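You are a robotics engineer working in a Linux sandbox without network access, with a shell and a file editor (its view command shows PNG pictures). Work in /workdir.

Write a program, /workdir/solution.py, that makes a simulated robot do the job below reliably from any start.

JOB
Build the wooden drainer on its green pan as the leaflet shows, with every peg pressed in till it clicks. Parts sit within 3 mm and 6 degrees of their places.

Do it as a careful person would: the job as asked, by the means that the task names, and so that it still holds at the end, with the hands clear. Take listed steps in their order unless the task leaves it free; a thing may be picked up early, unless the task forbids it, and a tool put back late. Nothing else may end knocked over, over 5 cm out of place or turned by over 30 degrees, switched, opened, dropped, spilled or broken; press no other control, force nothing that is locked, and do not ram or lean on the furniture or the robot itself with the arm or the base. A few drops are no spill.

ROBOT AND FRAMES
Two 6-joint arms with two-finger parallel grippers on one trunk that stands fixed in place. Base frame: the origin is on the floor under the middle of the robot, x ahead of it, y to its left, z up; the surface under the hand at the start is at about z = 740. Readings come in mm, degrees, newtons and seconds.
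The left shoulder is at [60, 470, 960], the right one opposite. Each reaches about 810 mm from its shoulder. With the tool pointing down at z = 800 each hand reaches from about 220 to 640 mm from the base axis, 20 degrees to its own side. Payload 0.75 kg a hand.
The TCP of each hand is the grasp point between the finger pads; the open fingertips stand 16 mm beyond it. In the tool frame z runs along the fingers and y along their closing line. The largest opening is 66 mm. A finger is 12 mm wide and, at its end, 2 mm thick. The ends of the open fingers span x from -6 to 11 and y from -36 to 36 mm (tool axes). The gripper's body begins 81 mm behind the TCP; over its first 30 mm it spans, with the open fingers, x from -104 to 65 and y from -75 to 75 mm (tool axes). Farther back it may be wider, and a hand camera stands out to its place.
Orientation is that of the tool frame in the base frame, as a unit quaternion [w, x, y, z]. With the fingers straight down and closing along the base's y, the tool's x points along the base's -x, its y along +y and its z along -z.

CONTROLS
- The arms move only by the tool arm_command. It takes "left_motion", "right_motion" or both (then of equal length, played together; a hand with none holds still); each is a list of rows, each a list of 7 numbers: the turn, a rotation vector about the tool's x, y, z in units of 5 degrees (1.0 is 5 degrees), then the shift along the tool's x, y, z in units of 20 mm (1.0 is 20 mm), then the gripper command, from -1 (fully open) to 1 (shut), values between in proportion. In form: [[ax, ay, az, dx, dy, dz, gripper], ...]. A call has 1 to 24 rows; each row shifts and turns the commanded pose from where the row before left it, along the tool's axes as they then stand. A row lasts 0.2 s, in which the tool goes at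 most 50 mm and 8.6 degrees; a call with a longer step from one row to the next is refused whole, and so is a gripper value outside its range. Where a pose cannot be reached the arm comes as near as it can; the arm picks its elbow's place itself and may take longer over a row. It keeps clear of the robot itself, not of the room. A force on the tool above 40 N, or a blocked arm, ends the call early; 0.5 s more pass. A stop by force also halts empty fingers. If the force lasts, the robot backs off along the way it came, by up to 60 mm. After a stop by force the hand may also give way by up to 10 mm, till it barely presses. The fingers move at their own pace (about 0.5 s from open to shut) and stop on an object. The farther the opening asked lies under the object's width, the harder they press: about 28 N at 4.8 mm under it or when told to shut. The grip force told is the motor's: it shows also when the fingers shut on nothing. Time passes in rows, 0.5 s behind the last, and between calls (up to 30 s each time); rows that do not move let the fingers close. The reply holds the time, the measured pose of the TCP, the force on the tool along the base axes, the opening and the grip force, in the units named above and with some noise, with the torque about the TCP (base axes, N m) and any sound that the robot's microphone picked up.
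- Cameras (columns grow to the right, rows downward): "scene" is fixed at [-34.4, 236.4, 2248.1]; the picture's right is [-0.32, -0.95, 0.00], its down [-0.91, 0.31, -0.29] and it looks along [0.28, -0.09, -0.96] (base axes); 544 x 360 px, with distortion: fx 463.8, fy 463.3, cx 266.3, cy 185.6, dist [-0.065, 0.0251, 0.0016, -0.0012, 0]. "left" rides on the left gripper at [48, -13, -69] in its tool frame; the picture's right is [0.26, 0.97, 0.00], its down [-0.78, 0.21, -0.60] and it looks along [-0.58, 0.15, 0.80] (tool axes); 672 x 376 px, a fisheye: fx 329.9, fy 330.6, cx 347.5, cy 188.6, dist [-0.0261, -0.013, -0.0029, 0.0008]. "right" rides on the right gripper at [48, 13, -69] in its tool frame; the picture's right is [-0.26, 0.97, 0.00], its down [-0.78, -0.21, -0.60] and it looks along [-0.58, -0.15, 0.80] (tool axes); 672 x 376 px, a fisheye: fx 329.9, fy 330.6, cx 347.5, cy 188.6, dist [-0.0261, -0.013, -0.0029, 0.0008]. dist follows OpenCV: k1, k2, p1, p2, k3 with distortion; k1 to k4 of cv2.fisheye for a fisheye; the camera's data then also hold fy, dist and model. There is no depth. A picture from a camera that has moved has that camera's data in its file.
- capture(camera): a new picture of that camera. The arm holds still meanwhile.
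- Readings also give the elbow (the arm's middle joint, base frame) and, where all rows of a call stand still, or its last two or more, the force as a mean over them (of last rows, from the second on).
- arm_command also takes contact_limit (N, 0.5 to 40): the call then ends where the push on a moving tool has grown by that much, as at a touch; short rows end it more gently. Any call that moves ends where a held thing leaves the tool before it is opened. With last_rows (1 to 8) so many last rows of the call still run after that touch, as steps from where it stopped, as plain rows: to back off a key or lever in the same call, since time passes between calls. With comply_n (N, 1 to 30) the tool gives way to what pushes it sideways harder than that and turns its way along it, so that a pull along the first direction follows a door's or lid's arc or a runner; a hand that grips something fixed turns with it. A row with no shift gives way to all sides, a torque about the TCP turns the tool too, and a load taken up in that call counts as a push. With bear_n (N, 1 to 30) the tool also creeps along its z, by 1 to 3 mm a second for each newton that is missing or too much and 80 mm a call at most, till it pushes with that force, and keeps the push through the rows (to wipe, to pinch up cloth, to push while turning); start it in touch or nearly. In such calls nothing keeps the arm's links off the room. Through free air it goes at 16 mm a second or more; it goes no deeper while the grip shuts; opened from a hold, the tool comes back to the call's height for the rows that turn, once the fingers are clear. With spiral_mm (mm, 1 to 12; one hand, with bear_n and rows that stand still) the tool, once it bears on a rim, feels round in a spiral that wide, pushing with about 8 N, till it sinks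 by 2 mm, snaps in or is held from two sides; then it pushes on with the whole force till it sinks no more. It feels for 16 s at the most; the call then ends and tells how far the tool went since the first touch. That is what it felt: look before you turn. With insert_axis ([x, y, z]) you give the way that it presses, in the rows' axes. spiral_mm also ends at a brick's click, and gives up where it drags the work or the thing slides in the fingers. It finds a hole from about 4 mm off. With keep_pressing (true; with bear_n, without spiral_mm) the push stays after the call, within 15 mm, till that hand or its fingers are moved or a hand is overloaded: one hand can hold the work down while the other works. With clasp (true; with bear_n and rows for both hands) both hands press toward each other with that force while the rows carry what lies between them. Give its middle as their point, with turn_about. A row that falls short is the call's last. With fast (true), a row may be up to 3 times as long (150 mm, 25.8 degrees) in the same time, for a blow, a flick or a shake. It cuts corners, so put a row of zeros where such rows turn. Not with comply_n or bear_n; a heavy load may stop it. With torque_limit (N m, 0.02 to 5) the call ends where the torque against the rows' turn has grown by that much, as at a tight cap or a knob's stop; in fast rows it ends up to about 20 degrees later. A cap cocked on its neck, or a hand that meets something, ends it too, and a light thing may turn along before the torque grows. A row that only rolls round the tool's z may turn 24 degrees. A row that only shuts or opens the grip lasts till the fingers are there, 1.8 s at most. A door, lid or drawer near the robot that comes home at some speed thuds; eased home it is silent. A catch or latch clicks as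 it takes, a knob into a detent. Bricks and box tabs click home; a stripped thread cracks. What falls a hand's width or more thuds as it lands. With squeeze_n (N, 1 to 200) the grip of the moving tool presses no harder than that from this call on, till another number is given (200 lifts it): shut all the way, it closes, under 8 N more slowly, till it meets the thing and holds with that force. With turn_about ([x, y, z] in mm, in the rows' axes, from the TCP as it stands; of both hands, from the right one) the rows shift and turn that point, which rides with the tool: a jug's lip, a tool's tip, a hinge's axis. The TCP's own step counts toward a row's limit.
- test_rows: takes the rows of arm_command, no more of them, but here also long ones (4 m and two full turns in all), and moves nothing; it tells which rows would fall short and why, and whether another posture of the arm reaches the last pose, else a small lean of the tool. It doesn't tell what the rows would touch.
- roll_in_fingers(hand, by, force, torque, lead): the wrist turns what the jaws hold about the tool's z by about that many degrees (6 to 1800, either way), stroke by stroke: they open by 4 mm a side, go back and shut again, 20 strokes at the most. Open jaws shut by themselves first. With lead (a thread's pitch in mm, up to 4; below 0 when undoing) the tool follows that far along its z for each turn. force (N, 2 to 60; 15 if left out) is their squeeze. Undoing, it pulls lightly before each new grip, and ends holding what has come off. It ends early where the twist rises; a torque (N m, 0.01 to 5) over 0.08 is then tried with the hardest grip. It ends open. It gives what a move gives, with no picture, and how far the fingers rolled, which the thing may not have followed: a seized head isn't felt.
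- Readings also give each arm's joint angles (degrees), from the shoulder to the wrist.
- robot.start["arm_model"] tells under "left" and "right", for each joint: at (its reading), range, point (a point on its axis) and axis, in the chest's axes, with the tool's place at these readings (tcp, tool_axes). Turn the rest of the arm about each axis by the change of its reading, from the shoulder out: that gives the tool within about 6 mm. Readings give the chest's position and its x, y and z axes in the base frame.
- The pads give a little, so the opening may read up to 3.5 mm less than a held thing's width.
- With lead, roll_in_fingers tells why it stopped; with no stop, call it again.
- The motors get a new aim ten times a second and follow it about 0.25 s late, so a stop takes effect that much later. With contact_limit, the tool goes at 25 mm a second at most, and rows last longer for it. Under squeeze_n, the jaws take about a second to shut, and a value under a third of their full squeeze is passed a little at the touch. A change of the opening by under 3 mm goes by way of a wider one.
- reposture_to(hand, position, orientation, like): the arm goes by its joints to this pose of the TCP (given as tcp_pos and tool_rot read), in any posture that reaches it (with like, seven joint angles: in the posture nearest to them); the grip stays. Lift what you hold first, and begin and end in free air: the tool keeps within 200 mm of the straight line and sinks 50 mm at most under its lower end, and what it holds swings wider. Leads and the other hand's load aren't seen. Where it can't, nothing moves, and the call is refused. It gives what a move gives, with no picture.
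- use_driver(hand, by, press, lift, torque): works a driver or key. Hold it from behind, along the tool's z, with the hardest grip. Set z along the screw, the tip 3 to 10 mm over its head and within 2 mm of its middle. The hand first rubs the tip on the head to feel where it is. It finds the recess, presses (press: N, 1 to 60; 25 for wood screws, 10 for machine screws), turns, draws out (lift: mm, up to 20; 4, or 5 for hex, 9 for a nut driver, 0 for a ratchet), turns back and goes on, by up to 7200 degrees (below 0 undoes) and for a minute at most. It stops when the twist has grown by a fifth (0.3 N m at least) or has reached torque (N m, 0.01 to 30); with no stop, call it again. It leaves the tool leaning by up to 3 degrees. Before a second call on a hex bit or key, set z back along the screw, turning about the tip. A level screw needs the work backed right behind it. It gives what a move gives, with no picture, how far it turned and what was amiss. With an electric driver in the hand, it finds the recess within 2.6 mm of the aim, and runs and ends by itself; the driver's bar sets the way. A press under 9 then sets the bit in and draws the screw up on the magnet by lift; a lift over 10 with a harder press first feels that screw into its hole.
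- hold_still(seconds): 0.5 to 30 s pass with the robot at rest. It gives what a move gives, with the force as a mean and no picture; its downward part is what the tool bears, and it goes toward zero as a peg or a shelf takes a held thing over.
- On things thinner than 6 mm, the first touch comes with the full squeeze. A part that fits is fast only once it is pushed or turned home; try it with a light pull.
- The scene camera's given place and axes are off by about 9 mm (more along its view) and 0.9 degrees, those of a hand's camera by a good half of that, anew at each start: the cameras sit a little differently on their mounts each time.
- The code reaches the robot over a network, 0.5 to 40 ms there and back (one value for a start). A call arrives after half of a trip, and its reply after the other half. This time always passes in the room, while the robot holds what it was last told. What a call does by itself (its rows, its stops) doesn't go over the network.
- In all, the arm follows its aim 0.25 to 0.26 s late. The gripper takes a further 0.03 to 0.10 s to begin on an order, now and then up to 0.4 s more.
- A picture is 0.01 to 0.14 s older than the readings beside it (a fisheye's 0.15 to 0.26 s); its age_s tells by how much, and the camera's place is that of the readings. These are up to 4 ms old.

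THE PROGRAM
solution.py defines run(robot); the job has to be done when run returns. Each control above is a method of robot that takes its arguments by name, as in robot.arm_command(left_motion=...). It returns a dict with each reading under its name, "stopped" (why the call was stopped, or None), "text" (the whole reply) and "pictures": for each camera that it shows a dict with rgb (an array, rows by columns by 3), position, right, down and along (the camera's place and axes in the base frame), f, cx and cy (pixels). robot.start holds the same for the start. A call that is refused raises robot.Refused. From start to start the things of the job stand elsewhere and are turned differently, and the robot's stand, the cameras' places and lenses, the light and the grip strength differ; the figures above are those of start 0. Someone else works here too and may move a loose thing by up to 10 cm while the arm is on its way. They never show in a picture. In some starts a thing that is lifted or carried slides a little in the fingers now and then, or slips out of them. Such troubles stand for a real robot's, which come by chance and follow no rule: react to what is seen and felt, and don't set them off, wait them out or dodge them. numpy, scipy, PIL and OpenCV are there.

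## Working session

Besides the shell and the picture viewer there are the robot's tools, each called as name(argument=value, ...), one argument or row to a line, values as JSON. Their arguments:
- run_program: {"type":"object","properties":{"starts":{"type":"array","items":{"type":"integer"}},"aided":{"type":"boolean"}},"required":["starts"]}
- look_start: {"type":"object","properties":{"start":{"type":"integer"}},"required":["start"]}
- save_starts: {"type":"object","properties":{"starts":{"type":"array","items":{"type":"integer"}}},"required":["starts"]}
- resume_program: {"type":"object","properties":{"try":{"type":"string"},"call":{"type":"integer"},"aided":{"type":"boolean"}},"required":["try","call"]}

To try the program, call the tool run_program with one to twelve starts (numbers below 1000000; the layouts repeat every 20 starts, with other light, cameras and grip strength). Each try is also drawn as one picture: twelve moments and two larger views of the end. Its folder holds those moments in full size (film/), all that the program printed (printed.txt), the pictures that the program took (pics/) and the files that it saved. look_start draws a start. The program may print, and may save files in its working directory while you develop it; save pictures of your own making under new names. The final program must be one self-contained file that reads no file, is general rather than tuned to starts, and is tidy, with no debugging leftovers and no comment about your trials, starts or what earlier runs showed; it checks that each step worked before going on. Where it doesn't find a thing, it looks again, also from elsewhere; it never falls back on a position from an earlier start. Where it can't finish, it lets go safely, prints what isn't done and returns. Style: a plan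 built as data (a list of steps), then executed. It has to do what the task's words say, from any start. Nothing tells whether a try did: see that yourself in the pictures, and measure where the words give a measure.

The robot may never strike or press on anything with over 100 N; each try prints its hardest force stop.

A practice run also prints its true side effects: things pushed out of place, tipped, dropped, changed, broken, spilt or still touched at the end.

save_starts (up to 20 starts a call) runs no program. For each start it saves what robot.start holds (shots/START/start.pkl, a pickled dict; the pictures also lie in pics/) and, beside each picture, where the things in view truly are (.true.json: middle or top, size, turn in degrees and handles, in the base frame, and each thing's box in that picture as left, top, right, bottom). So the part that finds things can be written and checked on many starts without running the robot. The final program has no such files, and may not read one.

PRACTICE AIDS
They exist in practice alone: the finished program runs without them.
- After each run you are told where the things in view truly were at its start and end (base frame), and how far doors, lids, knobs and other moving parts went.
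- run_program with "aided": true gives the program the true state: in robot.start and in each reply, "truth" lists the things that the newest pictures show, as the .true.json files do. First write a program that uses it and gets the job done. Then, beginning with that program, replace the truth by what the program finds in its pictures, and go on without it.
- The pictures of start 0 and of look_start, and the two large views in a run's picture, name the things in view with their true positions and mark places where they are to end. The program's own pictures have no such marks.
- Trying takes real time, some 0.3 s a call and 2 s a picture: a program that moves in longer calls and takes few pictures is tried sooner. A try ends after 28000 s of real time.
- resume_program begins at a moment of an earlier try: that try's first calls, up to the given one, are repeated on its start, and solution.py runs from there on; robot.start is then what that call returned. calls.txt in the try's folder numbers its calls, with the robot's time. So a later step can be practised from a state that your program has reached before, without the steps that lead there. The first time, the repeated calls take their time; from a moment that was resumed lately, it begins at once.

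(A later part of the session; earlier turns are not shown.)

```bash
cd /workdir && cat src/g_scene.py src/h_grasps.py
```

```text
# ---------------------------------------------------------------- the scene

HAND_BOXES = [((-27, -76, -122), (27, 76, -78)), ((-27, -55, -78), (27, 55, -60)), ((27, -27, -98), (66, 27, -60)),
              ((-106, -24, -142), (-27, 24, -92)), ((-28, -32, -230), (28, 32, -122))]
FINGER_EDGE = [(-19.06, 4.95, -34), (-10, 2.42, -9), (-1.1, -0.12, 15), (8.9, 0.29, 16), (16.87, 20.54, -26.5)]
FLAT = np.array([0.05, 0.05, 8, 50, 50, 0.2])
ANYHOW = np.array([8.0, 8, 8, 50, 50, 8])
SNUG = np.array([0.5, 0.5, 0.5, 0.4, 0.4, 0.4])
SHOVED = np.array([2.0, 2.0, 3.0, 5.0, 5.0, 3.0])
TRUSTED, CERTAIN, CLEAR = 0.45, 0.6, 0.75


def box(frame, low, high):
    return frame @ at(*np.add(low, high) / 2), abs(np.subtract(high, low)) / 2


def arm_boxes(links):
    upper, fore, _, tool = links
    return [box(upper, (-30, -35, 0), (70, 35, 330)), box(fore, (-30, -45, -30), (330, 45, 30))] + [
        box(tool, *corners) for corners in HAND_BOXES]


def hand_and_arm(arm, joints=None):
    links = arm.frames(arm.joints if joints is None else joints)
    return arm_boxes(links) + finger_boxes(links[-1], arm.width if joints is None else OPEN)


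def finger_shape(side):
    shape = Shape("finger", (0, 0, 0))
    shape.path(np.array(FINGER_EDGE) * (1, side, 1), 1, -side, spacing=1.0)
    return shape


TABLE_BOX = box(at(0, 0, TABLE), (0, -1000, -100), (1200, 1000, 0))
TRUNK_BOXES = [box(pose(), (-300, -300, 0), (60, 300, 1600)), box(pose(), (0, -300, 0), (110, 300, 970))]
FINGERS = {side: finger_shape(side) for side in (-1, 1)}


class Thing(Frame):
    """A part of the kit. Its haunts are pairs of parent and pose into which it may drop."""

    def __init__(self, belief, shape):
        super().__init__(belief, None, pose(), np.zeros(6))
        self.shape, self.found, self.fallen = shape, False, False
        self.haunts, self.maybe_reversed, self.seated, self.seen = [], False, False, None

    @property
    def name(self):
        return self.shape.name


class Scene:
    """What the robot knows of its arms and of the things, kept up to date from pictures."""

    def __init__(self, robot):
        self.body, self.belief, self.things = Body(robot), Belief(), []
        self.left, self.right = self.arms = [Arm(self.body, self.belief, side) for side in SHOULDERS]
        self.overhead = Frame(self.belief, None, camera_pose(robot.start["pictures"]["scene"]), (0.7, 0.7, 0.7, 7, 7, 14))
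        self.room, self.table = [TABLE_BOX, *TRUNK_BOXES], np.array([(220, -600), (800, 400)])
        self.pan, self.stand, self.pot = map(self.add, (PAN, STAND, POT))
        self.rails = [self.add(ANY_RAIL) for _ in range(3)]
        self.bearers = [self.add(BEARER) for _ in BEARERS_X]
        for shape, local in ON_STAND:
            self.add(shape).put(self.stand, local, SNUG)
        for arm in self.arms:
            arm.sight = View(arm.eye, robot.start["pictures"][arm.side])
            self.calibrate(arm, arm.sight)
            self.cover_fingers(arm.sight, arm)

    def add(self, shape):
        self.things.append(Thing(self.belief, shape))
        return self.things[-1]

    def other(self, arm):
        return self.left if arm is self.right else self.right

    def holder(self, thing):
        return next((arm for arm in self.arms if arm.load is thing), None)

    def furnish(self):
        """From the stand and the pan follow the table's corners, the leaflet behind the pan and the wall on the left."""
        (x, y), middle = self.stand.local[:2, 3], self.pan.local[1, 3]
        self.table = np.array([(x - 135, y - 340), (x + 330, y + 1030)])
        self.room = [TABLE_BOX, *TRUNK_BOXES, box(pose(ry(30), (x + 230, middle, TABLE)), (0, -260, 0), (150, 260, 305)),
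                     box(at(x, y + 1037, TABLE), (-800, 0, 0), (800, 300, 1000))]

    def on_table(self, point):
        return clearance(np.array([(*point[:2], TABLE + 15)]), 0, self.room) > 5

    def lose(self, *things):
        for each in self.things:
            each.found &= not any(map(each.rides_on, things))

    def capture(self, arm=None):
        name = arm.side if arm else "scene"
        return self.view_of(arm, self.body.call("capture", camera=name)["pictures"][name])

    def view_of(self, arm, data):
        """The picture as a view that knows what the robot's own parts hide."""
        view = View(arm.eye if arm else self.overhead, data)
        if arm:
            arm.read_pose(camera_pose(data) @ inverse(arm.mount))
            if not arm.load and arm.calibrations < 6:
                self.calibrate(arm, view)
            self.cover_fingers(view, arm)
        for each in self.arms:
            for frame, half in hand_and_arm(each) if each is not arm else ():
                placed = inverse(view.eye.world()) @ frame
                if arm:
                    view.blockers.append((block(half), placed))
                else:
                    view.cover(apply(placed, lattice(-half, half, 1000)), 2)
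        return view

    @staticmethod
    def cover_fingers(view, arm):
        for side, hull in itertools.product((-1, 1), FINGER_HULLS):
            view.cover(apply(inverse(arm.eye.local), (hull + EY * arm.width / 2) * (1, side, 1)), 4)

    def calibrate(self, arm, view):
        """Places the hand's camera by the outline of the fingers."""
        fingers = [(shape, at(0, side * arm.width / 2, 0)) for side, shape in FINGERS.items()]
        placed, _, cov = self.belief.relative(view.eye, arm.tool)
        fit = Matcher(view, fingers).fit(placed, cov + np.diag(SNUG ** 2))
        if fit and fit.score > 0.5:
            self.fuse(view, arm.tool, fit)
            arm.calibrations += 1

    def fuse(self, view, frame, fit):
        distrust = 1 + (max(0, CERTAIN + 0.05 - fit.score) / 0.07) ** 2
        self.belief.fuse(view.eye, frame, fit.placed, fit.info, fit.pull, distrust * fit.floor)

    def matcher(self, view, thing, alone=False):
        """Matches the thing, and unless alone all that rides on it; the other things may hide it.

        A held one hides a little more, lest its outline be taken for the edge of its seat.
        """
        group = [each for each in self.things if each is thing or (not alone and each.rides_on(thing))]
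        to_thing, to_camera = inverse(thing.world()), inverse(view.eye.world())
        others = [(block(each.shape.half + 1.2) if self.holder(each) and not each.shape.round else each.shape, to_camera @ each.world())
                  for each in self.things if each.found and each not in group]
        return Matcher(view, [(each.shape, to_thing @ each.world()) for each in group], others + view.blockers)

    def measure(self, views, thing, alone):
        """Fits the thing where it is expected in each view, and takes in the good fits; gives the scores that count."""
        scores = []
        for view in views:
            placed, _, cov = self.belief.relative(view.eye, thing)
            fit = self.matcher(view, thing, alone).fit(placed, 1.5 * cov + np.diag((SNUG / 2) ** 2))
            if fit and fit.seen > 12 and (fit.score > TRUSTED or fit.share > 0.3):
                scores.append((fit.score, np.sqrt(min(fit.seen, 100))))
                if fit.score > TRUSTED:
                    self.fuse(view, thing, fit)
        return np.reshape(scores, (-1, 2)).T

    def track(self, views, thing, alone=False, slack=None):
        """Follows the thing in the views. True if it is there, False if not, None if that cannot be seen.

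        With slack, it may have moved by about that step or be mistaken by one of its repeats.
        That is believed only where the views, taken together, then fit clearly better.
        """
        before = self.belief.state()
        scores, weights = self.measure(views, thing, alone)
        if not len(scores):
            return None
        merit, best = np.average(scores, 0, weights), scores.max()
        if slack is not None and merit < (CLEAR if thing.shape in ENTRY else CERTAIN):
            to_beat, enough, kept = max(merit + 0.09, (merit + CLEAR) / 2), 0.84 * weights.sum(), self.belief.state()
            for repeat, first in itertools.product((0, *thing.shape.repeats[:2 * int(merit < CERTAIN + 0.05)]), range(len(views))):
                self.belief.restore(before)
                thing.relabel(at(repeat, 0, 0))
                thing.doubt(slack)
                scores, weights = self.measure(views[first:] + views[:first], thing, alone)
                if weights.sum() > enough and np.average(scores, 0, weights) > to_beat + 0.03 * bool(repeat):
                    to_beat, best, kept = np.average(scores, 0, weights), scores.max(), self.belief.state()
            self.belief.restore(kept)
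        return bool(best > TRUSTED)

    def extra_holes(self, view, rail):
        """How clearly the view shows the holes that only a plate rail has; None if their places are out of sight."""
        placed = inverse(view.eye.world()) @ rail.world()
        if angle_between(inverse(placed)[:3, 3], EZ) > 65:
            return None
        fit = Matcher(view, [(EXTRA_HOLES, pose())], self.matcher(view, rail).blockers).fit(placed, np.diag((SNUG / 2) ** 2))
        return fit.score if fit and fit.share > 0.7 else None

    def sightings(self, view, things, low, high):
        """Pairs of thing and fit for what of their kinds lies between low and high, the clearest first.

        What has fallen may also lie in the pan, or aslant on other parts.
        """
        camera, seen, fallen = view.eye.world(), [], any(thing.fallen for thing in things)
        taken = [(thing.shape, inverse(camera) @ thing.world()) for thing in self.things
                 if thing.found and not (fallen and thing is self.pan)]
        lifts, tilt = ((0, 14, 28), 5.0) if fallen else ((0,), 2.5)

        def vacant(shape, placed):
            return self.on_table(camera[:3] @ placed[:, 3]) and not any(overlap(shape, placed, *body) for body in taken)

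        for thing in {thing.shape: thing for thing in things}.values():
            matcher, shape = self.matcher(view, thing), thing.shape
            for (rest, yaws, odds), lift in itertools.product(rests(shape), lifts):
                rest = shifted(rest, lift * EZ)
                cov = spread((tilt, tilt, 1.5, 3, 3, 6), pose(rest[:3, :3].T))
                guesses = inverse(camera) @ np.array(proposals(view, matcher.bodies, rest, yaws, low, high))
                for guess in itertools.islice((guess for guess in guesses if vacant(shape, guess)), 4 if view.fisheye else 10):
                    fit = matcher.fit(guess, cov)
                    if fit and fit.score > TRUSTED and fit.share > 0.3 and abs(camera[2] @ fit.placed[:, 3] - rest[2, 3]) < 22:
                        seen.append((thing, fit._replace(score=fit.score * odds * matcher.tint_match(fit.placed))))
        for thing, fit in sorted(seen, key=lambda pair: (TRUSTED - pair[1].score) * pair[1].seen):
            if fit.score > TRUSTED and vacant(thing.shape, fit.placed):
                taken.append((thing.shape, fit.placed))
                yield thing, fit

    def in_haunt(self, view, thing):
        matcher = self.matcher(view, thing)
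        for parent, local in thing.haunts:
            fit = matcher.fit(inverse(view.eye.world()) @ parent.world() @ local, np.diag(SHOVED ** 2))
            if fit and fit.score > CERTAIN + 0.1 and fit.share > 0.5:
                thing.put(parent, local, SHOVED)
                self.fuse(view, thing, fit)
                return True
        return False

    def detect(self, view, things, low, high):
        """Looks between low and high for those of the things that are not found."""
        for thing in things:
            thing.found = thing.found or self.in_haunt(view, thing)
        wanted = [thing for thing in things if not thing.found]
        for kind, fit in list(self.sightings(view, wanted, low, high)):
            thing = next((each for each in wanted if each.shape is kind.shape and not each.found), None)
            if thing and fit.score > CERTAIN and fit.share > (0.5 if thing is self.pan else 0.7):
                where = view.eye.world() @ fit.placed
                if thing.shape in (PAN, STAND):
                    height = rests(thing.shape)[0][0][2, 3]
                    thing.put(None, pose(rz(heading(where[:3, 0])), (*where[:2, 3], height)), FLAT)
                else:
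                    thing.put(None, where, ANYHOW)
                    thing.maybe_reversed = thing.shape.round
                for each in self.things:
                    each.found |= each.rides_on(thing)
                self.fuse(view, thing, fit)


def rests(shape):
    """The ways in which a thing may lie on the table, each with the turns to try and its odds."""
    if shape is PAN:
        return [(at(0, 0, TABLE + PAN.half[2]), np.arange(0, 360, 2), 1.0)]
    if shape is STAND:
        return [(at(0, 0, TABLE + MAT), np.arange(-14, 15, 2), 1.0)]
    if shape.round:
        ways = [(ry(90), 180, 1.0)]
    elif shape is DIVIDER:
        ways = [(rx(90), 360, 1.0)]
    elif shape is POT:
        ways = [(rx(0), 180, 1.15)]
    else:
        ways = [(rx(0), 180, 1.0), (rx(90), 360, 0.94), (rx(180), 180, 0.86)]
    return [(pose(way, (0, 0, TABLE + MAT / 2 + abs(way[2]) @ shape.half)), np.arange(0, period, 250 / shape.half.max()), odds)
            for way, period, odds in ways]


def box_distance(half, points):
    outside = abs(points) - half
    return norm(np.maximum(outside, 0)) + np.minimum(outside.max(-1), 0)


def overlap(shape, where, other_shape, other_where):
    """Whether two bodies, given in a camera's frame, claim much the same room."""
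    for (a, a_pose), (b, b_pose) in itertools.permutations([(shape, where), (other_shape, other_where)]):
        points = apply(a_pose, lattice(5 - np.maximum(a.half, 5), np.maximum(a.half, 5) - 5, 12))
        inside = [box_distance(b.half, apply(inverse(b_pose), points * scale)) < 1 for scale in (0.93, 0.965, 1, 1.035, 1.07)]
        if np.any(inside, 0).mean() > 0.2:
            return True
    return False
# ---------------------------------------------------------------- grasps
# A hold is the thing's pose in the tool's frame. With drop, the fingers cannot
# follow the thing all the way home and let it slide the last millimetres.

Grasp = namedtuple("Grasp", "hold width cost drop")
PRESSED, PRESS_GAP = (SHORT_PEG, TALL_PEG, DIVIDER), 3.0


def symmetries(shape):
    return pose(rz(np.arange(0, 360, 15 if shape.round else 180)))


def pinches(point, inward, closing, width, tilts, cost=0.0, drop=0.0):
    """Grasps at a point of the thing, with the tool leaning about its closing line by each of the tilts."""
    upright = np.column_stack([np.cross(closing, inward), closing, inward])
    return [Grasp(inverse(pose(upright @ ry(tilt), point) @ at(*-PINCH)), width, cost, drop) for tilt in tilts]


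def grasps(shape):
    """The ways to hold a thing, leaving out those that its symmetries give."""
    x, y, z = shape.half
    tilts, found = (0, -8, 8, -16, 16, -24, 24, -32, 32, -40, 40, -50, 50, -62, 62, -75, 75), []
    if shape.round:
        for tilt in range(-45, 46, 5):
            end_on_to_camera = min(5, (max(0, tilt - 3) / 9) ** 2)
            found += pinches((0, 0, z - 14), -EZ, EY, 2 * y, (tilt,), end_on_to_camera)
        for height in (z - 14, 0, 14 - z):
            found += pinches((0, 0, height), -EZ, EY, 2 * y, (-115, -90, -65, 65, 90, 115), 1.0)
    elif shape is POT:
        for offset in (0, -25, 25, -42, 42):
            found += pinches((offset, 0, z - 14), -EZ, EY, 2 * y, tilts, abs(offset) / 30)
        for side in (-1, 1):
            found += pinches((side * (x - POT_WALL / 2), 0, z - 14), -EZ, EX, POT_WALL, tilts[:9], 2.5)
    elif shape is DIVIDER:
        for offset in (0, -12, 12):
            found += pinches((offset, 0, z - 12), -EZ, EY, 2 * y, tilts, abs(offset) / 20, 5.0)
            found += pinches((1.3 * offset, 0, z - 26), -EZ, EY, 2 * y, tilts, 1.5, 19.0)
        found += pinches((0, 0, z - 19), -EZ, EX, 2 * x, tilts, 2.0, 12.0)
    else:
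        offsets = (-31, 31, -80, 80) if shape is BEARER else (-18, 18, -50, 50, -72, 72)
        for offset, side in itertools.product(offsets, (-1, 1)):
            cost = (offset / 45) ** 2
            found += pinches((offset, 0, side * (16 - z)), -side * EZ, EY, 2 * y, tilts, cost)
            found += pinches((offset, 15.5 - y, 0), -EY, side * EZ, 2 * z, tilts, cost)
    return found


def relay_grasps(shape):
    """Grasps from below and from the side, which leave the top free for the other hand."""
    x, y, z = shape.half
    found = []
    for closing in (EY, -EY):
        found += pinches((x / 2 if x > 40 else 0, 0, 12 - z), EZ, closing, 2 * y, (0,))
        found += pinches((max(0, x - 14), 0, -2), -EX, closing, 2 * y, (0,))
    return found


def presses(shape):
    """The ways to hold the nearly shut fingertips just over the top of a thing."""
    return pinches((0, 0, shape.half[2] + PRESS_GAP + (FINGERTIP - PINCH)[2]), -EZ, EX, 4.0, range(-35, 36, 5))


# ---------------------------------------------------------------- clearance

def finger_points():
    points = []
    for z in np.r_[16, 12, np.arange(6, -61, -8)]:
        far, near, outer = -2 - 0.37 * (16 - z), 9 + 0.22 * (16 - z), 2 + 0.44 * (16 - z)
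        points.append(lattice((far, 0, z), (near, outer, z), 10))
    return np.vstack(points)


FINGER_POINTS = finger_points()
BODY_POINTS = np.vstack([lattice(low, high, 22) for low, high in HAND_BOXES])
FOREARM_POINTS = np.outer(np.linspace(0, FOREARM, 9), EX)


def hand_points(opening):
    """Points of the hand in the tool's frame, and the room that each needs."""
    finger = FINGER_POINTS + EY * opening / 2
    points = np.vstack([finger, finger * (1, -1, 1), BODY_POINTS])
    return points, np.r_[np.ones(2 * len(finger)), np.full(len(BODY_POINTS), 8.0)]


def finger_boxes(tool, opening):
    return [box(tool, (-2 - 0.37 * back, side * opening / 2, 16 - back), (9 + 0.22 * back, side * (opening / 2 + 2 + 0.44 * back), front))
            for back, front in ((12, 16), (30, 4), (52, -14), (76, -36)) for side in (-1, 1)]


def clearance(points, radii, boxes, enough=30.0):
    """For each set of points, the least room to spare from the boxes."""
    least = np.full(points.shape[:-1], enough)
    lowest = points[..., 2] - radii - enough
    for frame, half in boxes:
        near = lowest < frame[2, 3] + abs(frame[2, :3]) @ half
        if near.any():
            room = box_distance(half, apply(inverse(frame), points[near])) - np.broadcast_to(radii, near.shape)[near]
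            least[near] = np.minimum(least[near], room)
    return least.min(-1)
```

```bash
cd /workdir && cat src/i_planner.py
```

```text
# ---------------------------------------------------------------- planning

Option = namedtuple("Option", "cost arm grasp turned joints", defaults=(None, None))
Meeting = namedtuple("Meeting", "giver_joints grasp turned")
Way = namedtuple("Way", "cost start meetings place")
HANDOVER_COST = 1.5
BLIND_COST = 7.0
STAND_OFF, WALL_GAP, PAN_WALL = 60.0, 14.0, 99.5


def strain(joints):
    """How awkward a posture is; infinite beyond the joints' limits."""
    room = joint_room(joints)
    twist = (joints[..., 3] / 120) ** 2 + (joints[..., 5] / 220) ** 2
    elbow = ((joints[..., 2] - joints[..., 2].clip(52, 132)) / 12) ** 2 + (np.maximum(0, 44 - joints[..., 2]) / 6) ** 2
    return np.where(room < 0, np.inf, twist + elbow + np.maximum(0, 1 - room / 8) ** 2)


class Planner:
    """Chooses grasps, meeting places and routes that keep clear of everything known."""

    def __init__(self, scene):
        self.scene, self.setbacks = scene, 0

    def dice(self):
        """Chance that falls the same way each time, and another way after each setback."""
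        return np.random.default_rng(self.setbacks)

    def obstacles(self, ignore=(), arm=None):
        """Boxes of the room and the things, and of that arm if one is given."""
        boxes = self.scene.room + [box(thing.world(), *corners) for thing in self.scene.things
                                   if thing.found and thing not in ignore for corners in thing.shape.bulk]
        if arm:
            boxes += hand_and_arm(arm)
        return boxes

    @staticmethod
    def room_at(arm, joints, opening, boxes, load=None):
        _, fore, _, tool = arm.frames(joints)
        points, radii = hand_points(opening)
        if load:
            points = np.vstack([points, apply(load.local, lattice(-load.shape.half, load.shape.half, 12))])
            radii = np.pad(radii, (0, len(points) - len(radii)))
        points = np.concatenate([apply(tool, points), apply(fore, FOREARM_POINTS)], -2)
        return clearance(points, np.r_[radii, np.full(len(FOREARM_POINTS), 48.0)], boxes)

    def detours(self, arm, ends):
        """Waypoints between two postures: first ever farther above and behind the ends, then aside as well."""
        tools = arm.frames(ends)[-1]
        ways = np.stack([(EZ, EZ), unit((arm.base.local[:3, 3] - tools[:, :3, 3]) * (1, 1, 0)), -tools[:, :3, 2]], 1)
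        retreats = [(0, 0, 0), (30, 0, 0), (0, 0, 70), (70, 10, 0), (10, 110, 20), (120, 40, 0), (110, 130, 0), (190, 70, 0)]
        backed = []
        for pair in np.array(sorted(itertools.product(retreats, retreats), key=np.sum)):
            backed.append(np.where(pair.any(1)[:, None], arm.solve(shifted(tools, (pair[:, None] @ ways)[:, 0])), ends))
        yield from backed
        dice = self.dice()
        for reach in np.linspace(10, 40, 300):
            first, last = via = backed[dice.integers(40)].copy()
            yield np.array([first, (first + last) / 2 + reach * dice.normal(size=6), last])
            end = dice.integers(2)
            via[end] = arm.solve(shifted(tools[end], dice.normal((0, 0, 40), 3 * reach)))
            yield via

    def route(self, arm, goal):
        """A free joint path to the goal, or None; close by its ends it may be as tight as they are."""
        boxes, opening = self.obstacles([arm.load], self.scene.other(arm)), max(arm.opening, arm.width)
        ends = np.array([arm.joints, goal])
        end_room = self.room_at(arm, ends, opening, boxes, arm.load)
        for via in self.detours(arm, ends):
            path = joint_line(ends[0], *via.clip(JOINT_LOW, JOINT_HIGH), ends[1])
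            travelled = norm((path[:, None] - ends) * (8, 8, 6, 2, 3, 1))
            needed = np.minimum(18, (end_room - 1.5 + 0.15 * travelled).min(1))
            if all((self.room_at(arm, path[k::4], opening, boxes, arm.load) > needed[k::4]).all() for k in (0, 2, 1, 3)):
                return path
        return None

    def way_out(self, arm):
        """The straight move, up or back along the fingers, that frees a hand; None if it is free."""
        boxes, tool = self.obstacles([arm.load], self.scene.other(arm)), arm.tool.world()
        if self.room_at(arm, arm.joints, arm.width, boxes, arm.load) > 20:
            return None
        lengths = (40, 20) if not arm.load else (30 + ENTRY[arm.load.shape], 40, 20)
        offers = []
        for length, way in itertools.product(lengths, (EZ, -tool[:3, 2])):
            path = arm.line_to(shifted(tool, length * way))
            room = self.room_at(arm, path, arm.width, boxes, arm.load)
            if joint_room(path[-1]) > -2:
                offers.append((3 * room.min() + room[-1] + (way is EZ), path))
        return max(offers, key=lambda offer: offer[0], default=(0, None))[1]

    def vantage(self, arm, points, distance, slant, unlike=(), busy=()):
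        """Joints from which the hand's camera sees the points, from about that far and that much aslant.

        It avoids the rays tried before, and the busy boxes. The answer is its cost, the joints and the ray.
        """
        other, middle = self.scene.other(arm), points.mean(0)
        bearings, slants, rolls, distances = self.dice().uniform(
            (-130, -10, -180, 0.85 * distance), (130, 75, 180, distance + 220), (8000, 4)).T
        sights = rz(heading(middle - arm.base.local[:3, 3]) + bearings) @ ry(180 - slants) @ rz(rolls)
        rays = sights[:, :, 2]
        cameras = pose(sights @ rx(-11), middle - distances[:, None] * rays)
        joints = arm.solve(cameras @ inverse(arm.eye.local))
        costs = strain(joints) / 2 + ((slants - slant) / 30) ** 2 + ((distances - distance) / 90) ** 2 + (bearings * slants / 7000) ** 2
        for ray in unlike:
            costs += 3 * np.exp(-(angle_between(rays, ray) / 20) ** 2)
        boxes, best = self.obstacles([arm.load], other) + list(busy), (np.inf, None, None)
        order = np.flatnonzero(np.isfinite(costs))
        order = order[clearance(apply(arm.frames(joints[order])[-1], np.outer((-10, -100, -190), EZ)), 45, boxes) > 20]
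        shown = arm.sight.shows(arm.sight.project(apply(inverse(cameras[order]), points)))
        screens = [(block(half), inverse(frame)) for frame, half in self.obstacles([other.load], other) if frame[2, 3] > TABLE + 35]
        for cost, k, seen in sorted(zip(costs[order] + BLIND_COST * (1 - shown.mean(1)), order, shown)):
            if cost > best[0]:
                break
            if self.room_at(arm, joints[k], OPEN, boxes, arm.load) > 25:
                for screen, back in screens if busy else ():
                    seen = seen & ~screen.hides(apply(back, cameras[k, :3, 3]), apply(back, points))
                cost = costs[k] + BLIND_COST * (1 - seen.mean())
                best = min(best, (cost, joints[k], rays[k]), key=lambda offer: offer[0])
        return best

    def options(self, thing, where, arm, ways, lift, placing=False):
        """For each grasp, the easiest free posture that has the thing at this pose or a like one; best first."""
        turned = symmetries(thing.shape)
        boxes = self.obstacles([thing])
        tools = (where @ turned)[None] @ inverse(np.array([grasp.hold for grasp in ways]))[:, None]
        if placing:
            tools = shifted(tools, np.array([grasp.drop for grasp in ways])[:, None, None] * EZ)
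        joints = arm.solve(shifted(tools[:, :, None], np.outer((0, lift / 2, lift), EZ)))
        lean = angle_between(tools[..., :3, 2], -EZ)
        costs = strain(joints).max(-1) + np.where(lean < 65, (lean / (22 if placing else 35)) ** 2, np.inf)
        costs += self.dice().uniform(0, min(self.setbacks, 3), costs.shape)
        found = []
        for grasp, grasp_costs, postures in zip(ways, costs, joints):
            for k in np.argsort(grasp_costs)[:min(8, np.isfinite(grasp_costs).sum())]:
                room = self.room_at(arm, postures[k], min(OPEN, grasp.width + 6), boxes).min()
                if room > (-3 if arm.load else -1):
                    found.append(Option(grasp_costs[k] + grasp.cost / 2 + max(0, 2 - room) / 2, arm, grasp, turned[k], postures[k, 0]))
                    break
        return sorted(found, key=lambda option: option.cost)

    def best_way(self, thing, seat, lift):
        """The holds by which the thing gets to its seat most easily: their cost, the holds and the meetings between."""
        ways, arms, holder = grasps(thing.shape), self.scene.arms, self.scene.holder(thing)
        places = [option for arm in arms for option in self.options(thing, seat, arm, ways, lift, True)]
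        if holder:
            starts = [Option(0.0, holder, holder.grasp._replace(hold=thing.local))]
            places += [option._replace(cost=option.cost / 2 - 1)
                       for option in self.options(thing, seat, holder, [starts[0].grasp], lift, True)]
        else:
            starts = [option for arm in arms for option in self.options(thing, thing.world(), arm, ways, 35)]
        relays = {arm: [Option(0.0, arm, grasp) for grasp in relay_grasps(thing.shape)] for arm in arms}
        meetings, offers = {}, []
        for start, place in itertools.product(starts, places):
            counts = (1, 3) if start.arm is not place.arm else (0,) if start.grasp is place.grasp else (2, 4)
            offers += [(start.cost + place.cost + HANDOVER_COST * count, count, start, place) for count in counts]

        def meet(giver, taker):
            if (id(giver), id(taker)) not in meetings:
                meetings[id(giver), id(taker)] = self.meeting(thing, giver, taker)
            return meetings[id(giver), id(taker)]

        def link(giver, count, place):
            """The meetings of so many handovers that end with the placing hold."""
            for taker in [place] if count == 1 else relays[self.scene.other(giver.arm)]:
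                rest = meet(giver, taker) and ([] if count == 1 else link(taker, count - 1, place))
                if rest is not None:
                    return [meet(giver, taker)] + rest
            return None

        for cost, count, start, place in sorted(offers, key=lambda offer: offer[0]):
            found = link(start, count, place) if count else []
            if found is not None:
                return Way(cost, start, found, place)
        return None

    def meeting(self, thing, giver, taker):
        """Where the giver can hold the thing out, so that the taker gets its grasp."""
        turned, opening = symmetries(thing.shape), min(OPEN, taker.grasp.width + 14)
        takes = giver.grasp.hold @ turned @ inverse(taker.grasp.hold)
        apart = (norm(apply(takes, -90 * EZ) + 90 * EZ) > 100) & (norm(apply(takes, PINCH) - PINCH) > 17)
        turned, takes = turned[apart], takes[apart]
        if not len(takes):
            return None
        hand = [box(pose(), *corners) for corners in HAND_BOXES] + finger_boxes(pose(), giver.grasp.width + 6)
        points, radii = hand_points(opening)
        room = clearance(apply(takes, points), radii, hand)
        free = room > max(3.5 - min(self.setbacks, 2), min(room.max(), 15) - 2)
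        turned, takes = turned[free], takes[free]
        if not len(takes):
            return None
        dice = self.dice()
        spots = dice.uniform((-40, -120, TABLE + 130), (70, 120, TABLE + 290), (1500, 3)) + self.scene.stand.local[0, 3] * EX
        tools = pose(Rotation.random(len(spots), dice).as_matrix(), spots) @ inverse(giver.grasp.hold)
        approach = pose(position=np.outer((0, -STAND_OFF), EZ))
        giving = giver.arm.solve(tools[:, None] @ approach)
        costs = strain(giving).sum(-1) + (norm(giving[:, 0] - giver.arm.joints) / 200) ** 2 + (spots[:, 2] - TABLE) / 300
        best = np.argsort(costs)[:200]
        tools, giving = tools[best], giving[best]
        taking = taker.arm.solve(tools[:, None, None] @ takes[None, :, None] @ approach)
        costs = costs[best, None] + strain(taking).sum(-1)
        boxes = self.obstacles([thing])
        for i, k in zip(*np.unravel_index(np.argsort(costs, None)[:min(60, np.isfinite(costs).sum())], costs.shape)):
            limbs = arm_boxes(giver.arm.frames(giving[i, 0]))[:2]
            if (self.room_at(giver.arm, giving[i], OPEN, boxes).min() > 20
                    and self.room_at(taker.arm, taking[i, k], OPEN, boxes + limbs).min() > 20
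                    and clearance(apply(tools[i] @ giver.grasp.hold, thing.shape.core()), 6, boxes) > 20):
                return Meeting(giving[i, 0], taker.grasp, turned[k])
        return None

    def room_to_draw(self):
        """How far the pan can be drawn toward the robot before it meets a thing or the table's edge."""
        pan, stand = self.scene.pan, self.scene.stand
        boxes = [box(thing.world(), -thing.shape.half, thing.shape.half) for thing in self.scene.things if not thing.rides_on(pan)]
        pulls = np.arange(0, 130, 5)
        points = apply(shifted(pan.world(), -np.outer(pulls, self.near_wall()[:3, 0])), lattice(-PAN.half, PAN.half, 15))
        room = clearance(points, 0, boxes)
        free = (room > min(10, room[0] - 1)) & (points[..., 0].min(1) > self.scene.table[0, 0] + 5)
        return pulls[np.logical_and.accumulate(free)].max(initial=0)

    def near_wall(self):
        """A frame in the pan's wall toward the robot, with x pointing into the pan."""
        pan = self.scene.pan.world()
        side = np.sign(pan[0, 1])
        return pan @ pose(rz(90 * side), (-10, -PAN_WALL * side, PAN_FLOOR + 1.5))

    def shove(self, distance):
        """The arm, and its tool's pose from the near wall, for sliding the pan that far away with both fingertips.

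        They push at the nearest rail, and pull at the inside of the wall.
        """
        pan, wall, offers = self.scene.pan, self.near_wall(), []
        moved = [thing for thing in self.scene.things if thing.rides_on(pan)]
        rail_side = PAN_WALL - RAIL_PITCH - PLATE_RAIL.half[1]
        tips, leans = ((rail_side - WALL_GAP, 0, 16), (25, 32, 40, 50)) if distance > 0 else ((WALL_GAP, 0, 0), (0, 10, 20, 30))
        for arm, lean, roll in itertools.product(self.scene.arms, leans, (0, 180)):
            touch = pose(ry(-lean) @ DOWN @ rz(roll), tips) @ at(*-FINGERTIP)
            joints = arm.solve(wall @ pose(position=[(0, 0, 40), (0, 0, 0), (distance, 0, 0), (distance, 0, 40)]) @ touch)
            room = min(self.room_at(arm, joints[:2], OPEN, self.obstacles([pan])).min(),
                       self.room_at(arm, joints[2:], OPEN, self.obstacles(moved)).min())
            if room > 0 and np.isfinite(strain(joints).max()):
                offers.append((strain(joints).max() + lean / 25, arm, touch))
        if not offers:
            raise Trouble("no hand gets at the pan to slide it")
        return min(offers, key=lambda offer: offer[0])[1:]

    def free_spot(self, arm):
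        """A pose of the tool at which its load just touches the table, clear of the other things."""
        load, dice = arm.load, self.dice()
        spots = np.c_[dice.uniform(*self.scene.table + [(90, 100), (-90, -100)], (400, 2)), np.zeros(400)]
        upright = rz(dice.uniform(0, 360, 400)) @ swing(load.world()[:3, 2], EZ) @ load.world()[:3, :3]
        tools = np.vstack([pose(upright, spots) @ inverse(load.local), pose(rz(dice.uniform(0, 360, 400)) @ DOWN, spots)])
        points = np.vstack([apply(load.local, lattice(-load.shape.half, load.shape.half, 1000)), hand_points(arm.width)[0]])
        tools = shifted(tools, np.outer(TABLE + 2 - apply(tools, points)[..., 2].min(1), EZ))
        boxes = self.obstacles([load])[1:]
        for tool in tools[joint_room(arm.solve(shifted(tools, STAND_OFF * EZ))) > 10]:
            if self.room_at(arm, arm.solve(tool), OPEN, boxes, load) > 12:
                return tool
        raise Trouble(f"no place is free for the {load.name}")
```

```bash
cd /workdir && cat dev/x_resume.py; echo ------; cat dev/debug.py; echo ------; cat dev/fallen.py; echo -----; cat dev/x_drop.py; echo ----; cat dev/ed.py; grep -n "PINCH\b.*=\|FINGERTIP.*=" src/e_arm.py
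```

```text
# resume_program helper: /workdir/dev/resume.txt = "RUN CALL first step title" (CALL must be a capture with an ov file)
def experiment(robot):
    pos=[np.array(p['position']) for p in robot.start['pictures'].values()]
    r,n,title=min((l.strip().split(' ',2) for l in open('/workdir/dev/resume.txt')),key=lambda x:min(norm(p-pickle.load(open(f'/workdir/runs/{x[0]}/ov/{x[1]}.pkl','rb'))[2]['position']) for p in pos));DBG.n=int(n)
    now=robot.start;robot.start=pickle.load(open(f"/workdir/shots/{int(r.split('start')[1])%20}/start.pkl",'rb'))
    B=Builder(robot);S=B.scene;S.body.readings.update(now)
    d=pickle.load(open(f'/workdir/runs/{r}/ov/{n}.pkl','rb'));d=dict(d[-1],arms=d[0]['arms']);load_state(S,d);S.furnish()
    plan=make_plan(B);k=[i for i,s in enumerate(plan) if title in s.title][0]
    for s in plan[:k]:
        if s.title.startswith('fit'):
            seat=s.arguments[0];seat.thing=min((t for t in S.things if t.shape is seat.shape),key=lambda t:norm((t.world()-seat.pose())[:3,3]));seat.thing.seated=True;seat.clicked=seat.shape.round
    import glob;k0=min(int(os.path.basename(f)[:-4]) for f in glob.glob(f'/workdir/runs/{r}/ov/*.pkl') if int(os.path.basename(f)[:-4])>26)
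    B.pan_place=B.planner.near_wall()[:3,3]+pickle.load(open(f'/workdir/runs/{r}/ov/{k0}.pkl','rb'))[-1]['frames'][S.belief.frames.index(S.pan)]['local'][:3,3]-S.pan.local[:3,3]
    for t in S.things: t.fallen=not t.found
    for s in plan[k:k+(1 if 'divider' in title else 3)]:
        if not B.carry_out(s): builtins.print('Not done',s.title);break
    B.clear_hands()
------
# ---- dev only
import pickle,time,os,traceback
np.set_printoptions(suppress=True,precision=2,linewidth=200)
exec(open('/workdir/dev/state.py').read())
class DBG: n=0;pic=0;t=0;scene=None;view=[];fits=[];depth=0;f=None
def log(*a):
    if DBG.f is None: DBG.f=open('log.txt','w');os.makedirs('ov',exist_ok=True)
    builtins.print(f'[{DBG.n}]',*a,file=DBG.f,flush=True)
def flush_view():
    while DBG.view:
        rec,k=DBG.view.pop();pickle.dump((*rec,dump_state(DBG.scene)),open(f'ov/{k}.pkl','wb'))
class Spy:
    def __init__(s,r): s.r=r;s.start=r.start;s.Refused=r.Refused
    def __getattr__(s,name):
        def f(**k):
            (name=='capture' or flush_view());DBG.n+=1;r=getattr(s.r,name)(**k);DBG.last=r
            if name=='capture' and 'heard' in r['text']: log('  say',r['text'][:300])
            if 'time_s' in r:
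                DBG.t=r['time_s']
                extra=[l for l in r['text'].split('\n') if not l.startswith(('left_','right_','chest','time_s','left joints','right joints','stops so far'))]
                if extra: log('  say',' | '.join(extra)[:300])
            return r
        return f
def _wrap(cls,name,fn):
    old=getattr(cls,name)
    if isinstance(vars(cls).get(name),staticmethod): old=(lambda o:lambda s,*a,**k:o(*a,**k))(old)
    setattr(cls,name,lambda *a,**k:fn(old,*a,**k))
def _init(old,s,r): DBG.scene=s;old(s,r)
_wrap(Scene,'__init__',_init)
def _cap(old,s,arm=None):
    v=old(s,arm);DBG.view.append(((dump_state(s),arm and arm.side,dict(v.data,rgb=None)),DBG.n));return v
_wrap(Scene,'capture',_cap)
def _fit(old,m,*a,**k): DBG.fit=old(m,*a,**k);return DBG.fit
_wrap(Matcher,'fit',_fit)
def _measure(old,s,v,t,al): r=old(s,v,t,al);DBG.fits.append((r,t.local));return r
_wrap(Scene,'measure',_measure)
def _track(old,s,v,t,*a,**k):
    l0,pv=t.local,t.pivot;DBG.fits=[];r=old(s,v,t,*a,**k);sc=lambda f:'/'.join(f'{100*x:.0f}' for x in f[0][0])
    jump=[f for f in DBG.fits[1:] if f[1] is t.local]
    if v: log('   trk',''.join('LRS'[[s.left.eye,s.right.eye,s.overhead].index(x.eye)] for x in v),t.name,r,'sc'+sc(DBG.fits[0]),*(['JUMP',sc(jump[0])] if jump else []),step_of(inverse(l0@pv)@t.local@pv).round(1))
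    return r
_wrap(Scene,'track',_track)
def _sight(old,s,v,*a):
    for t,f in old(s,v,*a):
        W=v.eye.world()@f.placed;log('   saw',t.name,f'sc{f.score:.2f} sh{f.share:.2f}',W[:3,3].round(),round(heading(W[:3,0])),round(angle_between(W[:3,2],EZ)));yield t,f
_wrap(Scene,'sightings',_sight)
def _follow(old,a,path,pace=1.0,force=None,**k):
    q0=a.joints;c0=a.commanded;r=old(a,path,pace,force,**k);T,G=chain(a.joints)[-1],chain(path[-1])[-1]
    log('   mov',a.side[0],a.tool.world()[:3,3].round(),'err',(T-G)[:3,3].round(1),f'{norm(turn_of(inverse(G)@T)):.1f}deg',*(['q',a.joints.round()] if abs(q0-a.joints).max()>15 else []),*(['F',np.array(force),a.body.readings[a.side+'_contact_force']] if force is not None else []));return r
_wrap(Arm,'follow',_follow)
MOVES=[]
def _learn(old,l,*a): MOVES.append((l is DBG.scene.right.lag,DBG.n,*[np.array(x) for x in a],l.lead(a[0],a[2])));return old(l,*a)
_wrap(Lag,'learn',_learn)
def _tr(old,s,*a): log('TROUBLE',*a);old(s,*a)
_wrap(Trouble,'__init__',_tr)
def _nm(x):
    if isinstance(x,(list,)) and len(x)<9: return ','.join(map(_nm,x))
    return getattr(x,'name',None) or getattr(x,'side',None) or (f'{x:.1f}' if isinstance(x,(int,float)) else '')
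def trace(cls,names):
    for n in names.split():
        if hasattr(cls,n):
            def f(old,s,*a,_n=n,**k):
                log(_n,*map(_nm,a),f't={DBG.t:.0f}');r=old(s,*a,**k)
                if isinstance(r,(bool,np.bool_,np.ndarray,float)): log(_n,'->',r)
                return r
            _wrap(cls,n,f)
trace(Scout,'find study plate_likeness');trace(Worker,'pick seize hand_over place aim sink wiggle press release check spot_for slide_pan set_down push_home');trace(Builder,'recover')
def _gaps(old,s):
    if DBG.gap!=(DBG.n,s): DBG.gap=(DBG.n,s);log('miss ->',s.miss())
    return old(s)
DBG.gap=None;_wrap(Seat,'gaps',_gaps)
def _co(old,s,step):
    if 'within' not in step.title: log('STEP',step.title.replace('fit the ','').replace(' of the','').replace(' rail',''))
    return old(s,step)
_wrap(Builder,'carry_out',_co)
def _grip(old,a,o):
    r=old(a,o)
    if o==0: log('   width',a.width,a.body.readings[a.side+'_grip_force'])
    return r
_wrap(Arm,'grip',_grip)
import builtins
def print(s):
    if s.startswith(('Not done','The dra','calls')) or '\n' in s: builtins.print(s[:200] if '\n' in s else s[:60])
_run=globals().get('run')
def run(robot):
    t0=time.time()
    try: (globals().get('experiment') or _run)(Spy(robot))
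    except BaseException: log(traceback.format_exc());print(traceback.format_exc()[-200:])
    pickle.dump(MOVES,open('moves.pkl','wb'))
    flush_view();print(f'calls {DBG.n} sim {DBG.t:.0f}s real {time.time()-t0:.0f}s cpu {time.process_time():.0f}s')
------
exec(open('/workdir/dev/lib.py').read())
import re
from multiprocessing import Pool
J=[];SC={}
for d in sorted(glob.glob('runs/0[123][13468]_start*/log.txt')):
    T=open(d).read()
    for m in re.finditer(r'\[(\d+)\] TROUBLE the (bearer|\w+ rail) has slipped',T):
        if not any(j[0]==d[5:-8] and abs(j[1]-int(m.group(1)))<9 for j in J): J.append((d[5:-8],int(m.group(1))))
    for m in re.finditer(r'pick (bearer|\w+ rail).*\n(?:.*mov.*\n)+.*trk . \1 \w+ sc(\d+)(?: JUMP (\d+))?',T): SC.setdefault(m.group(1),[]).append(int(m.group(3) or m.group(2)))
for k,v in SC.items(): print(k,len(v),sorted(v)[:14])
def job(j):
    r,n=j;o=f'{r[:3]}_{r[9:]} {n}:'
    for k in [k for k in shots_of(r) if k>n][:2]:
        S,v=shot(r,k);S.furnish();T=[t for t in S.things if not t.found]
        if not T or not v.fisheye: break
        for t in T: t.fallen=True
        p=T[0].world()[:2,3];t0=time.time()
        for t,f in S.sightings(v,T,*np.clip([p-130,p+130],*S.table)):
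            W=v.eye.world()@f.placed;o+=f' [{k}] {f.score:.2f}/{f.share:.1f} {W[:3,3].round().astype(int)} {angle_between(W[:3,2],EZ):.0f}'
    return o+f' {time.time()-t0:.0f}s'
print('\n'.join(Pool(2).map(job,J,1)))
-----
# dev only (run aided): opens the fingers once during the carry of chosen parts, to practise the recovery
DROP=eval(open('/workdir/dev/drop.txt').read());DROPPED=set();RNG=None
def _travel(old,W,arm,joints):
    t=arm.load
    if t is not None and t not in DROPPED and DBG.dropping and RNG.random()<DBG.odds:
        path=W.planner.route(arm,joints)
        if path is not None:
            DROPPED.add(t);arm.follow(path[:max(3,int(len(path)*RNG.uniform(.2,1)))]);log('DROP',t.name,t.world()[:3,3].round())
            arm.grip(min(OPEN,arm.gripped+8));arm.grip(SHUT)
    return old(W,arm,joints)
_wrap(Scout,'travel',_travel)
def _odds(p):
    def f(old,*a): DBG.odds=p;return old(*a)
    return f
_wrap(Worker,'place',_odds(1));_wrap(Worker,'hand_over',_odds(.3))
TRUTH={}
def _cap2(old,s,arm=None): v=old(s,arm);TRUTH[DBG.n]=DBG.last.get('truth');return v
_wrap(Scene,'capture',_cap2)
class Skip(Exception): pass
def _find(old,W,things):
    try: return old(W,things)
    except Trouble as e:
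        if 'not found' in str(e) and things[0] in DROPPED: raise Skip()
        raise
_wrap(Scout,'find',_find)
def _hints(old,W,things): return itertools.islice(old(W,things),7 if things[0] in DROPPED else None)
_wrap(Scout,'hints',_hints)
def experiment(robot):
    global RNG
    RNG=np.random.default_rng(int(robot.start['pictures']['scene']['rgb'].sum()));B=Builder(robot);bad=[]
    for step in make_plan(B):
        DBG.dropping=any(d in step.title for d in DROP)
        try: ok=B.carry_out(step)
        except Skip: ok=False
        log('RESULT',step.title,ok);pickle.dump(TRUTH,open('truth.pkl','wb'))
        if not ok:
            bad.append(step.title[8:13]+step.title[20:22])
            if not B.carry_out(Step('clear',B.clear_hands)) or 'peg' not in step.title: break
    builtins.print('dropped',len(DROPPED),'failed',len(bad));B.clear_hands()
----
def sub(f,a,b):
    import glob
    f=glob.glob(f'/workdir/src/{f}_*.py')[0] if len(f)==1 else f
    s=open(f).read();assert s.count(a)==1,(f,s.count(a),a);open(f,'w').write(s.replace(a,b))
def redef(f,name,text):
    """replace a whole def (method or function) by text"""
    import glob,ast
    f=glob.glob(f'/workdir/src/{f}_*.py')[0];s=open(f).read();L=s.split('\n')
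    ns=[n for n in ast.walk(ast.parse(s)) if isinstance(n,ast.FunctionDef) and n.name==name];assert len(ns)==1,(name,len(ns));n=ns[0]
    a=min([n.lineno]+[d.lineno for d in n.decorator_list])-1
    new=text.strip('\n').split('\n') if text else []
    L[a:n.end_lineno+(0 if text else 1+(n.col_offset==0))]=new;open(f,'w').write('\n'.join(L))
def _soft(f):
    def g(*a):
        try: f(*a)
        except AssertionError as e:
            import pickle;pickle.dump(a,open('/tmp/failed_edit.pkl','wb'));print('EDIT FAILED',str(e)[:200])
    return g
sub,redef=_soft(sub),_soft(redef)
4:PINCH, FINGERTIP = np.array([(4.0, 0.0, 10.0), (4.0, 0.0, 16.0)])
```

```bash
cd /workdir && cat dev/fake.py | head -70; grep -n "" runs/037_start127/calls.txt | sed -n '1,4p'; awk '{print}' runs/037_start127/calls.txt | grep -n "scene" | head -8
```

```text
# perfect world without vision: tests logic and planning
exec(open('/workdir/dev/lib.py').read())
class Fake:
    class Refused(Exception): pass
    def __init__(s,n):
        s.n=n;s.start=pickle.load(open(f'/workdir/shots/{n}/start.pkl','rb'));s.T={};s.w={};s.hold={};s.calls=0;s.t=0;s.minroom=99
        for k in SHOULDERS:
            w,x,y,z=s.start[k+'_tool_rot'];s.T[k]=pose(Rotation.from_quat([x,y,z,w]).as_matrix(),s.start[k+'_tcp_pos']);s.w[k]=66;s.hold[k]=0
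    def arm_command(s,**kw):
        s.calls+=1
        for k in SHOULDERS:
            for r in kw.get(k+'_motion',[]):
                assert norm(np.array(r[:3]))*5<8.6 and norm(np.array(r[3:6]))*20<50 and abs(r[6])<=1
                s.T[k]=s.T[k]@stepped(np.array(r[:6])*(5,5,5,20,20,20));o=(1-r[6])*33;s.w[k]=max(o,s.hold[k]);s.t+=.2
                s.minroom=min(s.minroom,joint_room(joints_for(shifted(s.T[k],-np.array(SHOULDERS[k])))))
        s.t+=.5;r={'stopped':None,'text':'click','time_s':s.t}
        for k in SHOULDERS:
            r[k+'_tool_rot']=np.roll(Rotation.from_matrix(s.T[k][:3,:3]).as_quat(),1);r[k+'_tcp_pos']=s.T[k][:3,3];r[k+'_gripper_width']=s.w[k]
        return r
FRICTION[:]=1e-6;STIFFNESS[:]=1e12
Lag.learn=lambda *a:pose()
def _cap(S,arm=None): S.body.robot.calls+=1;v=Obj();v.eye=arm.eye if arm else S.overhead;return v
Scene.capture=_cap;Scene.track=lambda *a,**k:True
def _survey(W):
    S=W.scene
    for t,x in zip(S.rails,(GLASS_RAIL,PLATE_RAIL,PLATE_RAIL)): t.shape=x
    for n in('pan','peg stand','pot','bearer','plate rail','glass rail'):
        for t,(c,y,tl) in zip([t for t in S.things if t.name==n],true_of(S.body.robot.n,n)): t.local=pose(rz(y)@rx(90*(tl>45)),c)
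    for t in S.things: t.found=True
    for a in S.arms: W.park(a)
def _find(W,things):
    if not W.scene.stand.found: _survey(W)
Scout.plate_likeness=lambda s,r:float(r.shape is PLATE_RAIL);Scout.find=_find;Scout.study=lambda *a:0
_sl=Worker.slide_pan
def _slide(W,d): OUT.append(f'slide{d:.0f} ');return _sl(W,d)
Worker.slide_pan=_slide
_sz=Worker.seize
def _seize(W,arm,thing,grasp,*a): W.scene.body.robot.hold[arm.side]=grasp.width;OUT.append(arm.side[0]);return _sz(W,arm,thing,grasp,*a)
Worker.seize=_seize
_rl=Worker.release
def _rel(W,arm,*a): OUT.append(f'{angle_between(arm.tool.world()[:3,2],-EZ):.0f} ');W.scene.body.robot.hold[arm.side]=0;return _rl(arm,*a)
Worker.release=_rel
OUT=[]
_vt=Planner.vantage
def _van(P,*a,**k): r=_vt(P,*a,**k);OUT.append(f'({r[0]:.0f})'*int(r[0]>4.5));return r
Planner.vantage=_van
def _tr(s,*a): OUT.append(f'<{a[0]}>' if f'<{a[0]}>' not in OUT else '!');Exception.__init__(s,*a)
Trouble.__init__=_tr
def log(*a): pass
def dump_state(S): return 0
class DBG: n=0
def job(n):
    import traceback,io,contextlib
    OUT.clear();r=Fake(n);t0=time.process_time();os.chdir('/tmp');b=io.StringIO()
    try:
        with contextlib.redirect_stdout(b): (globals().get('experiment') or run)(r)
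    except Trouble: pass
    except Exception: OUT.append(traceback.format_exc(-1)[-300:])
    return f'{n} cpu{time.process_time()-t0:.0f} t{r.t:.0f} c{r.calls} room{r.minroom:.0f} '+''.join(OUT)[:900]
if __name__=='__main__':
    from multiprocessing import Pool
    A=sys.argv[1:]
    if A and not A[0].isdigit(): exec(open(f'/workdir/dev/{A.pop(0)}.py').read())
    print('\n'.join(Pool(2).map(job,list(map(int,A)) or range(20),1)))
1:1 5.0 s arm_command
2:2 7.8 s arm_command
3:3 7.8 s capture
4:4 11.8 s arm_command
```

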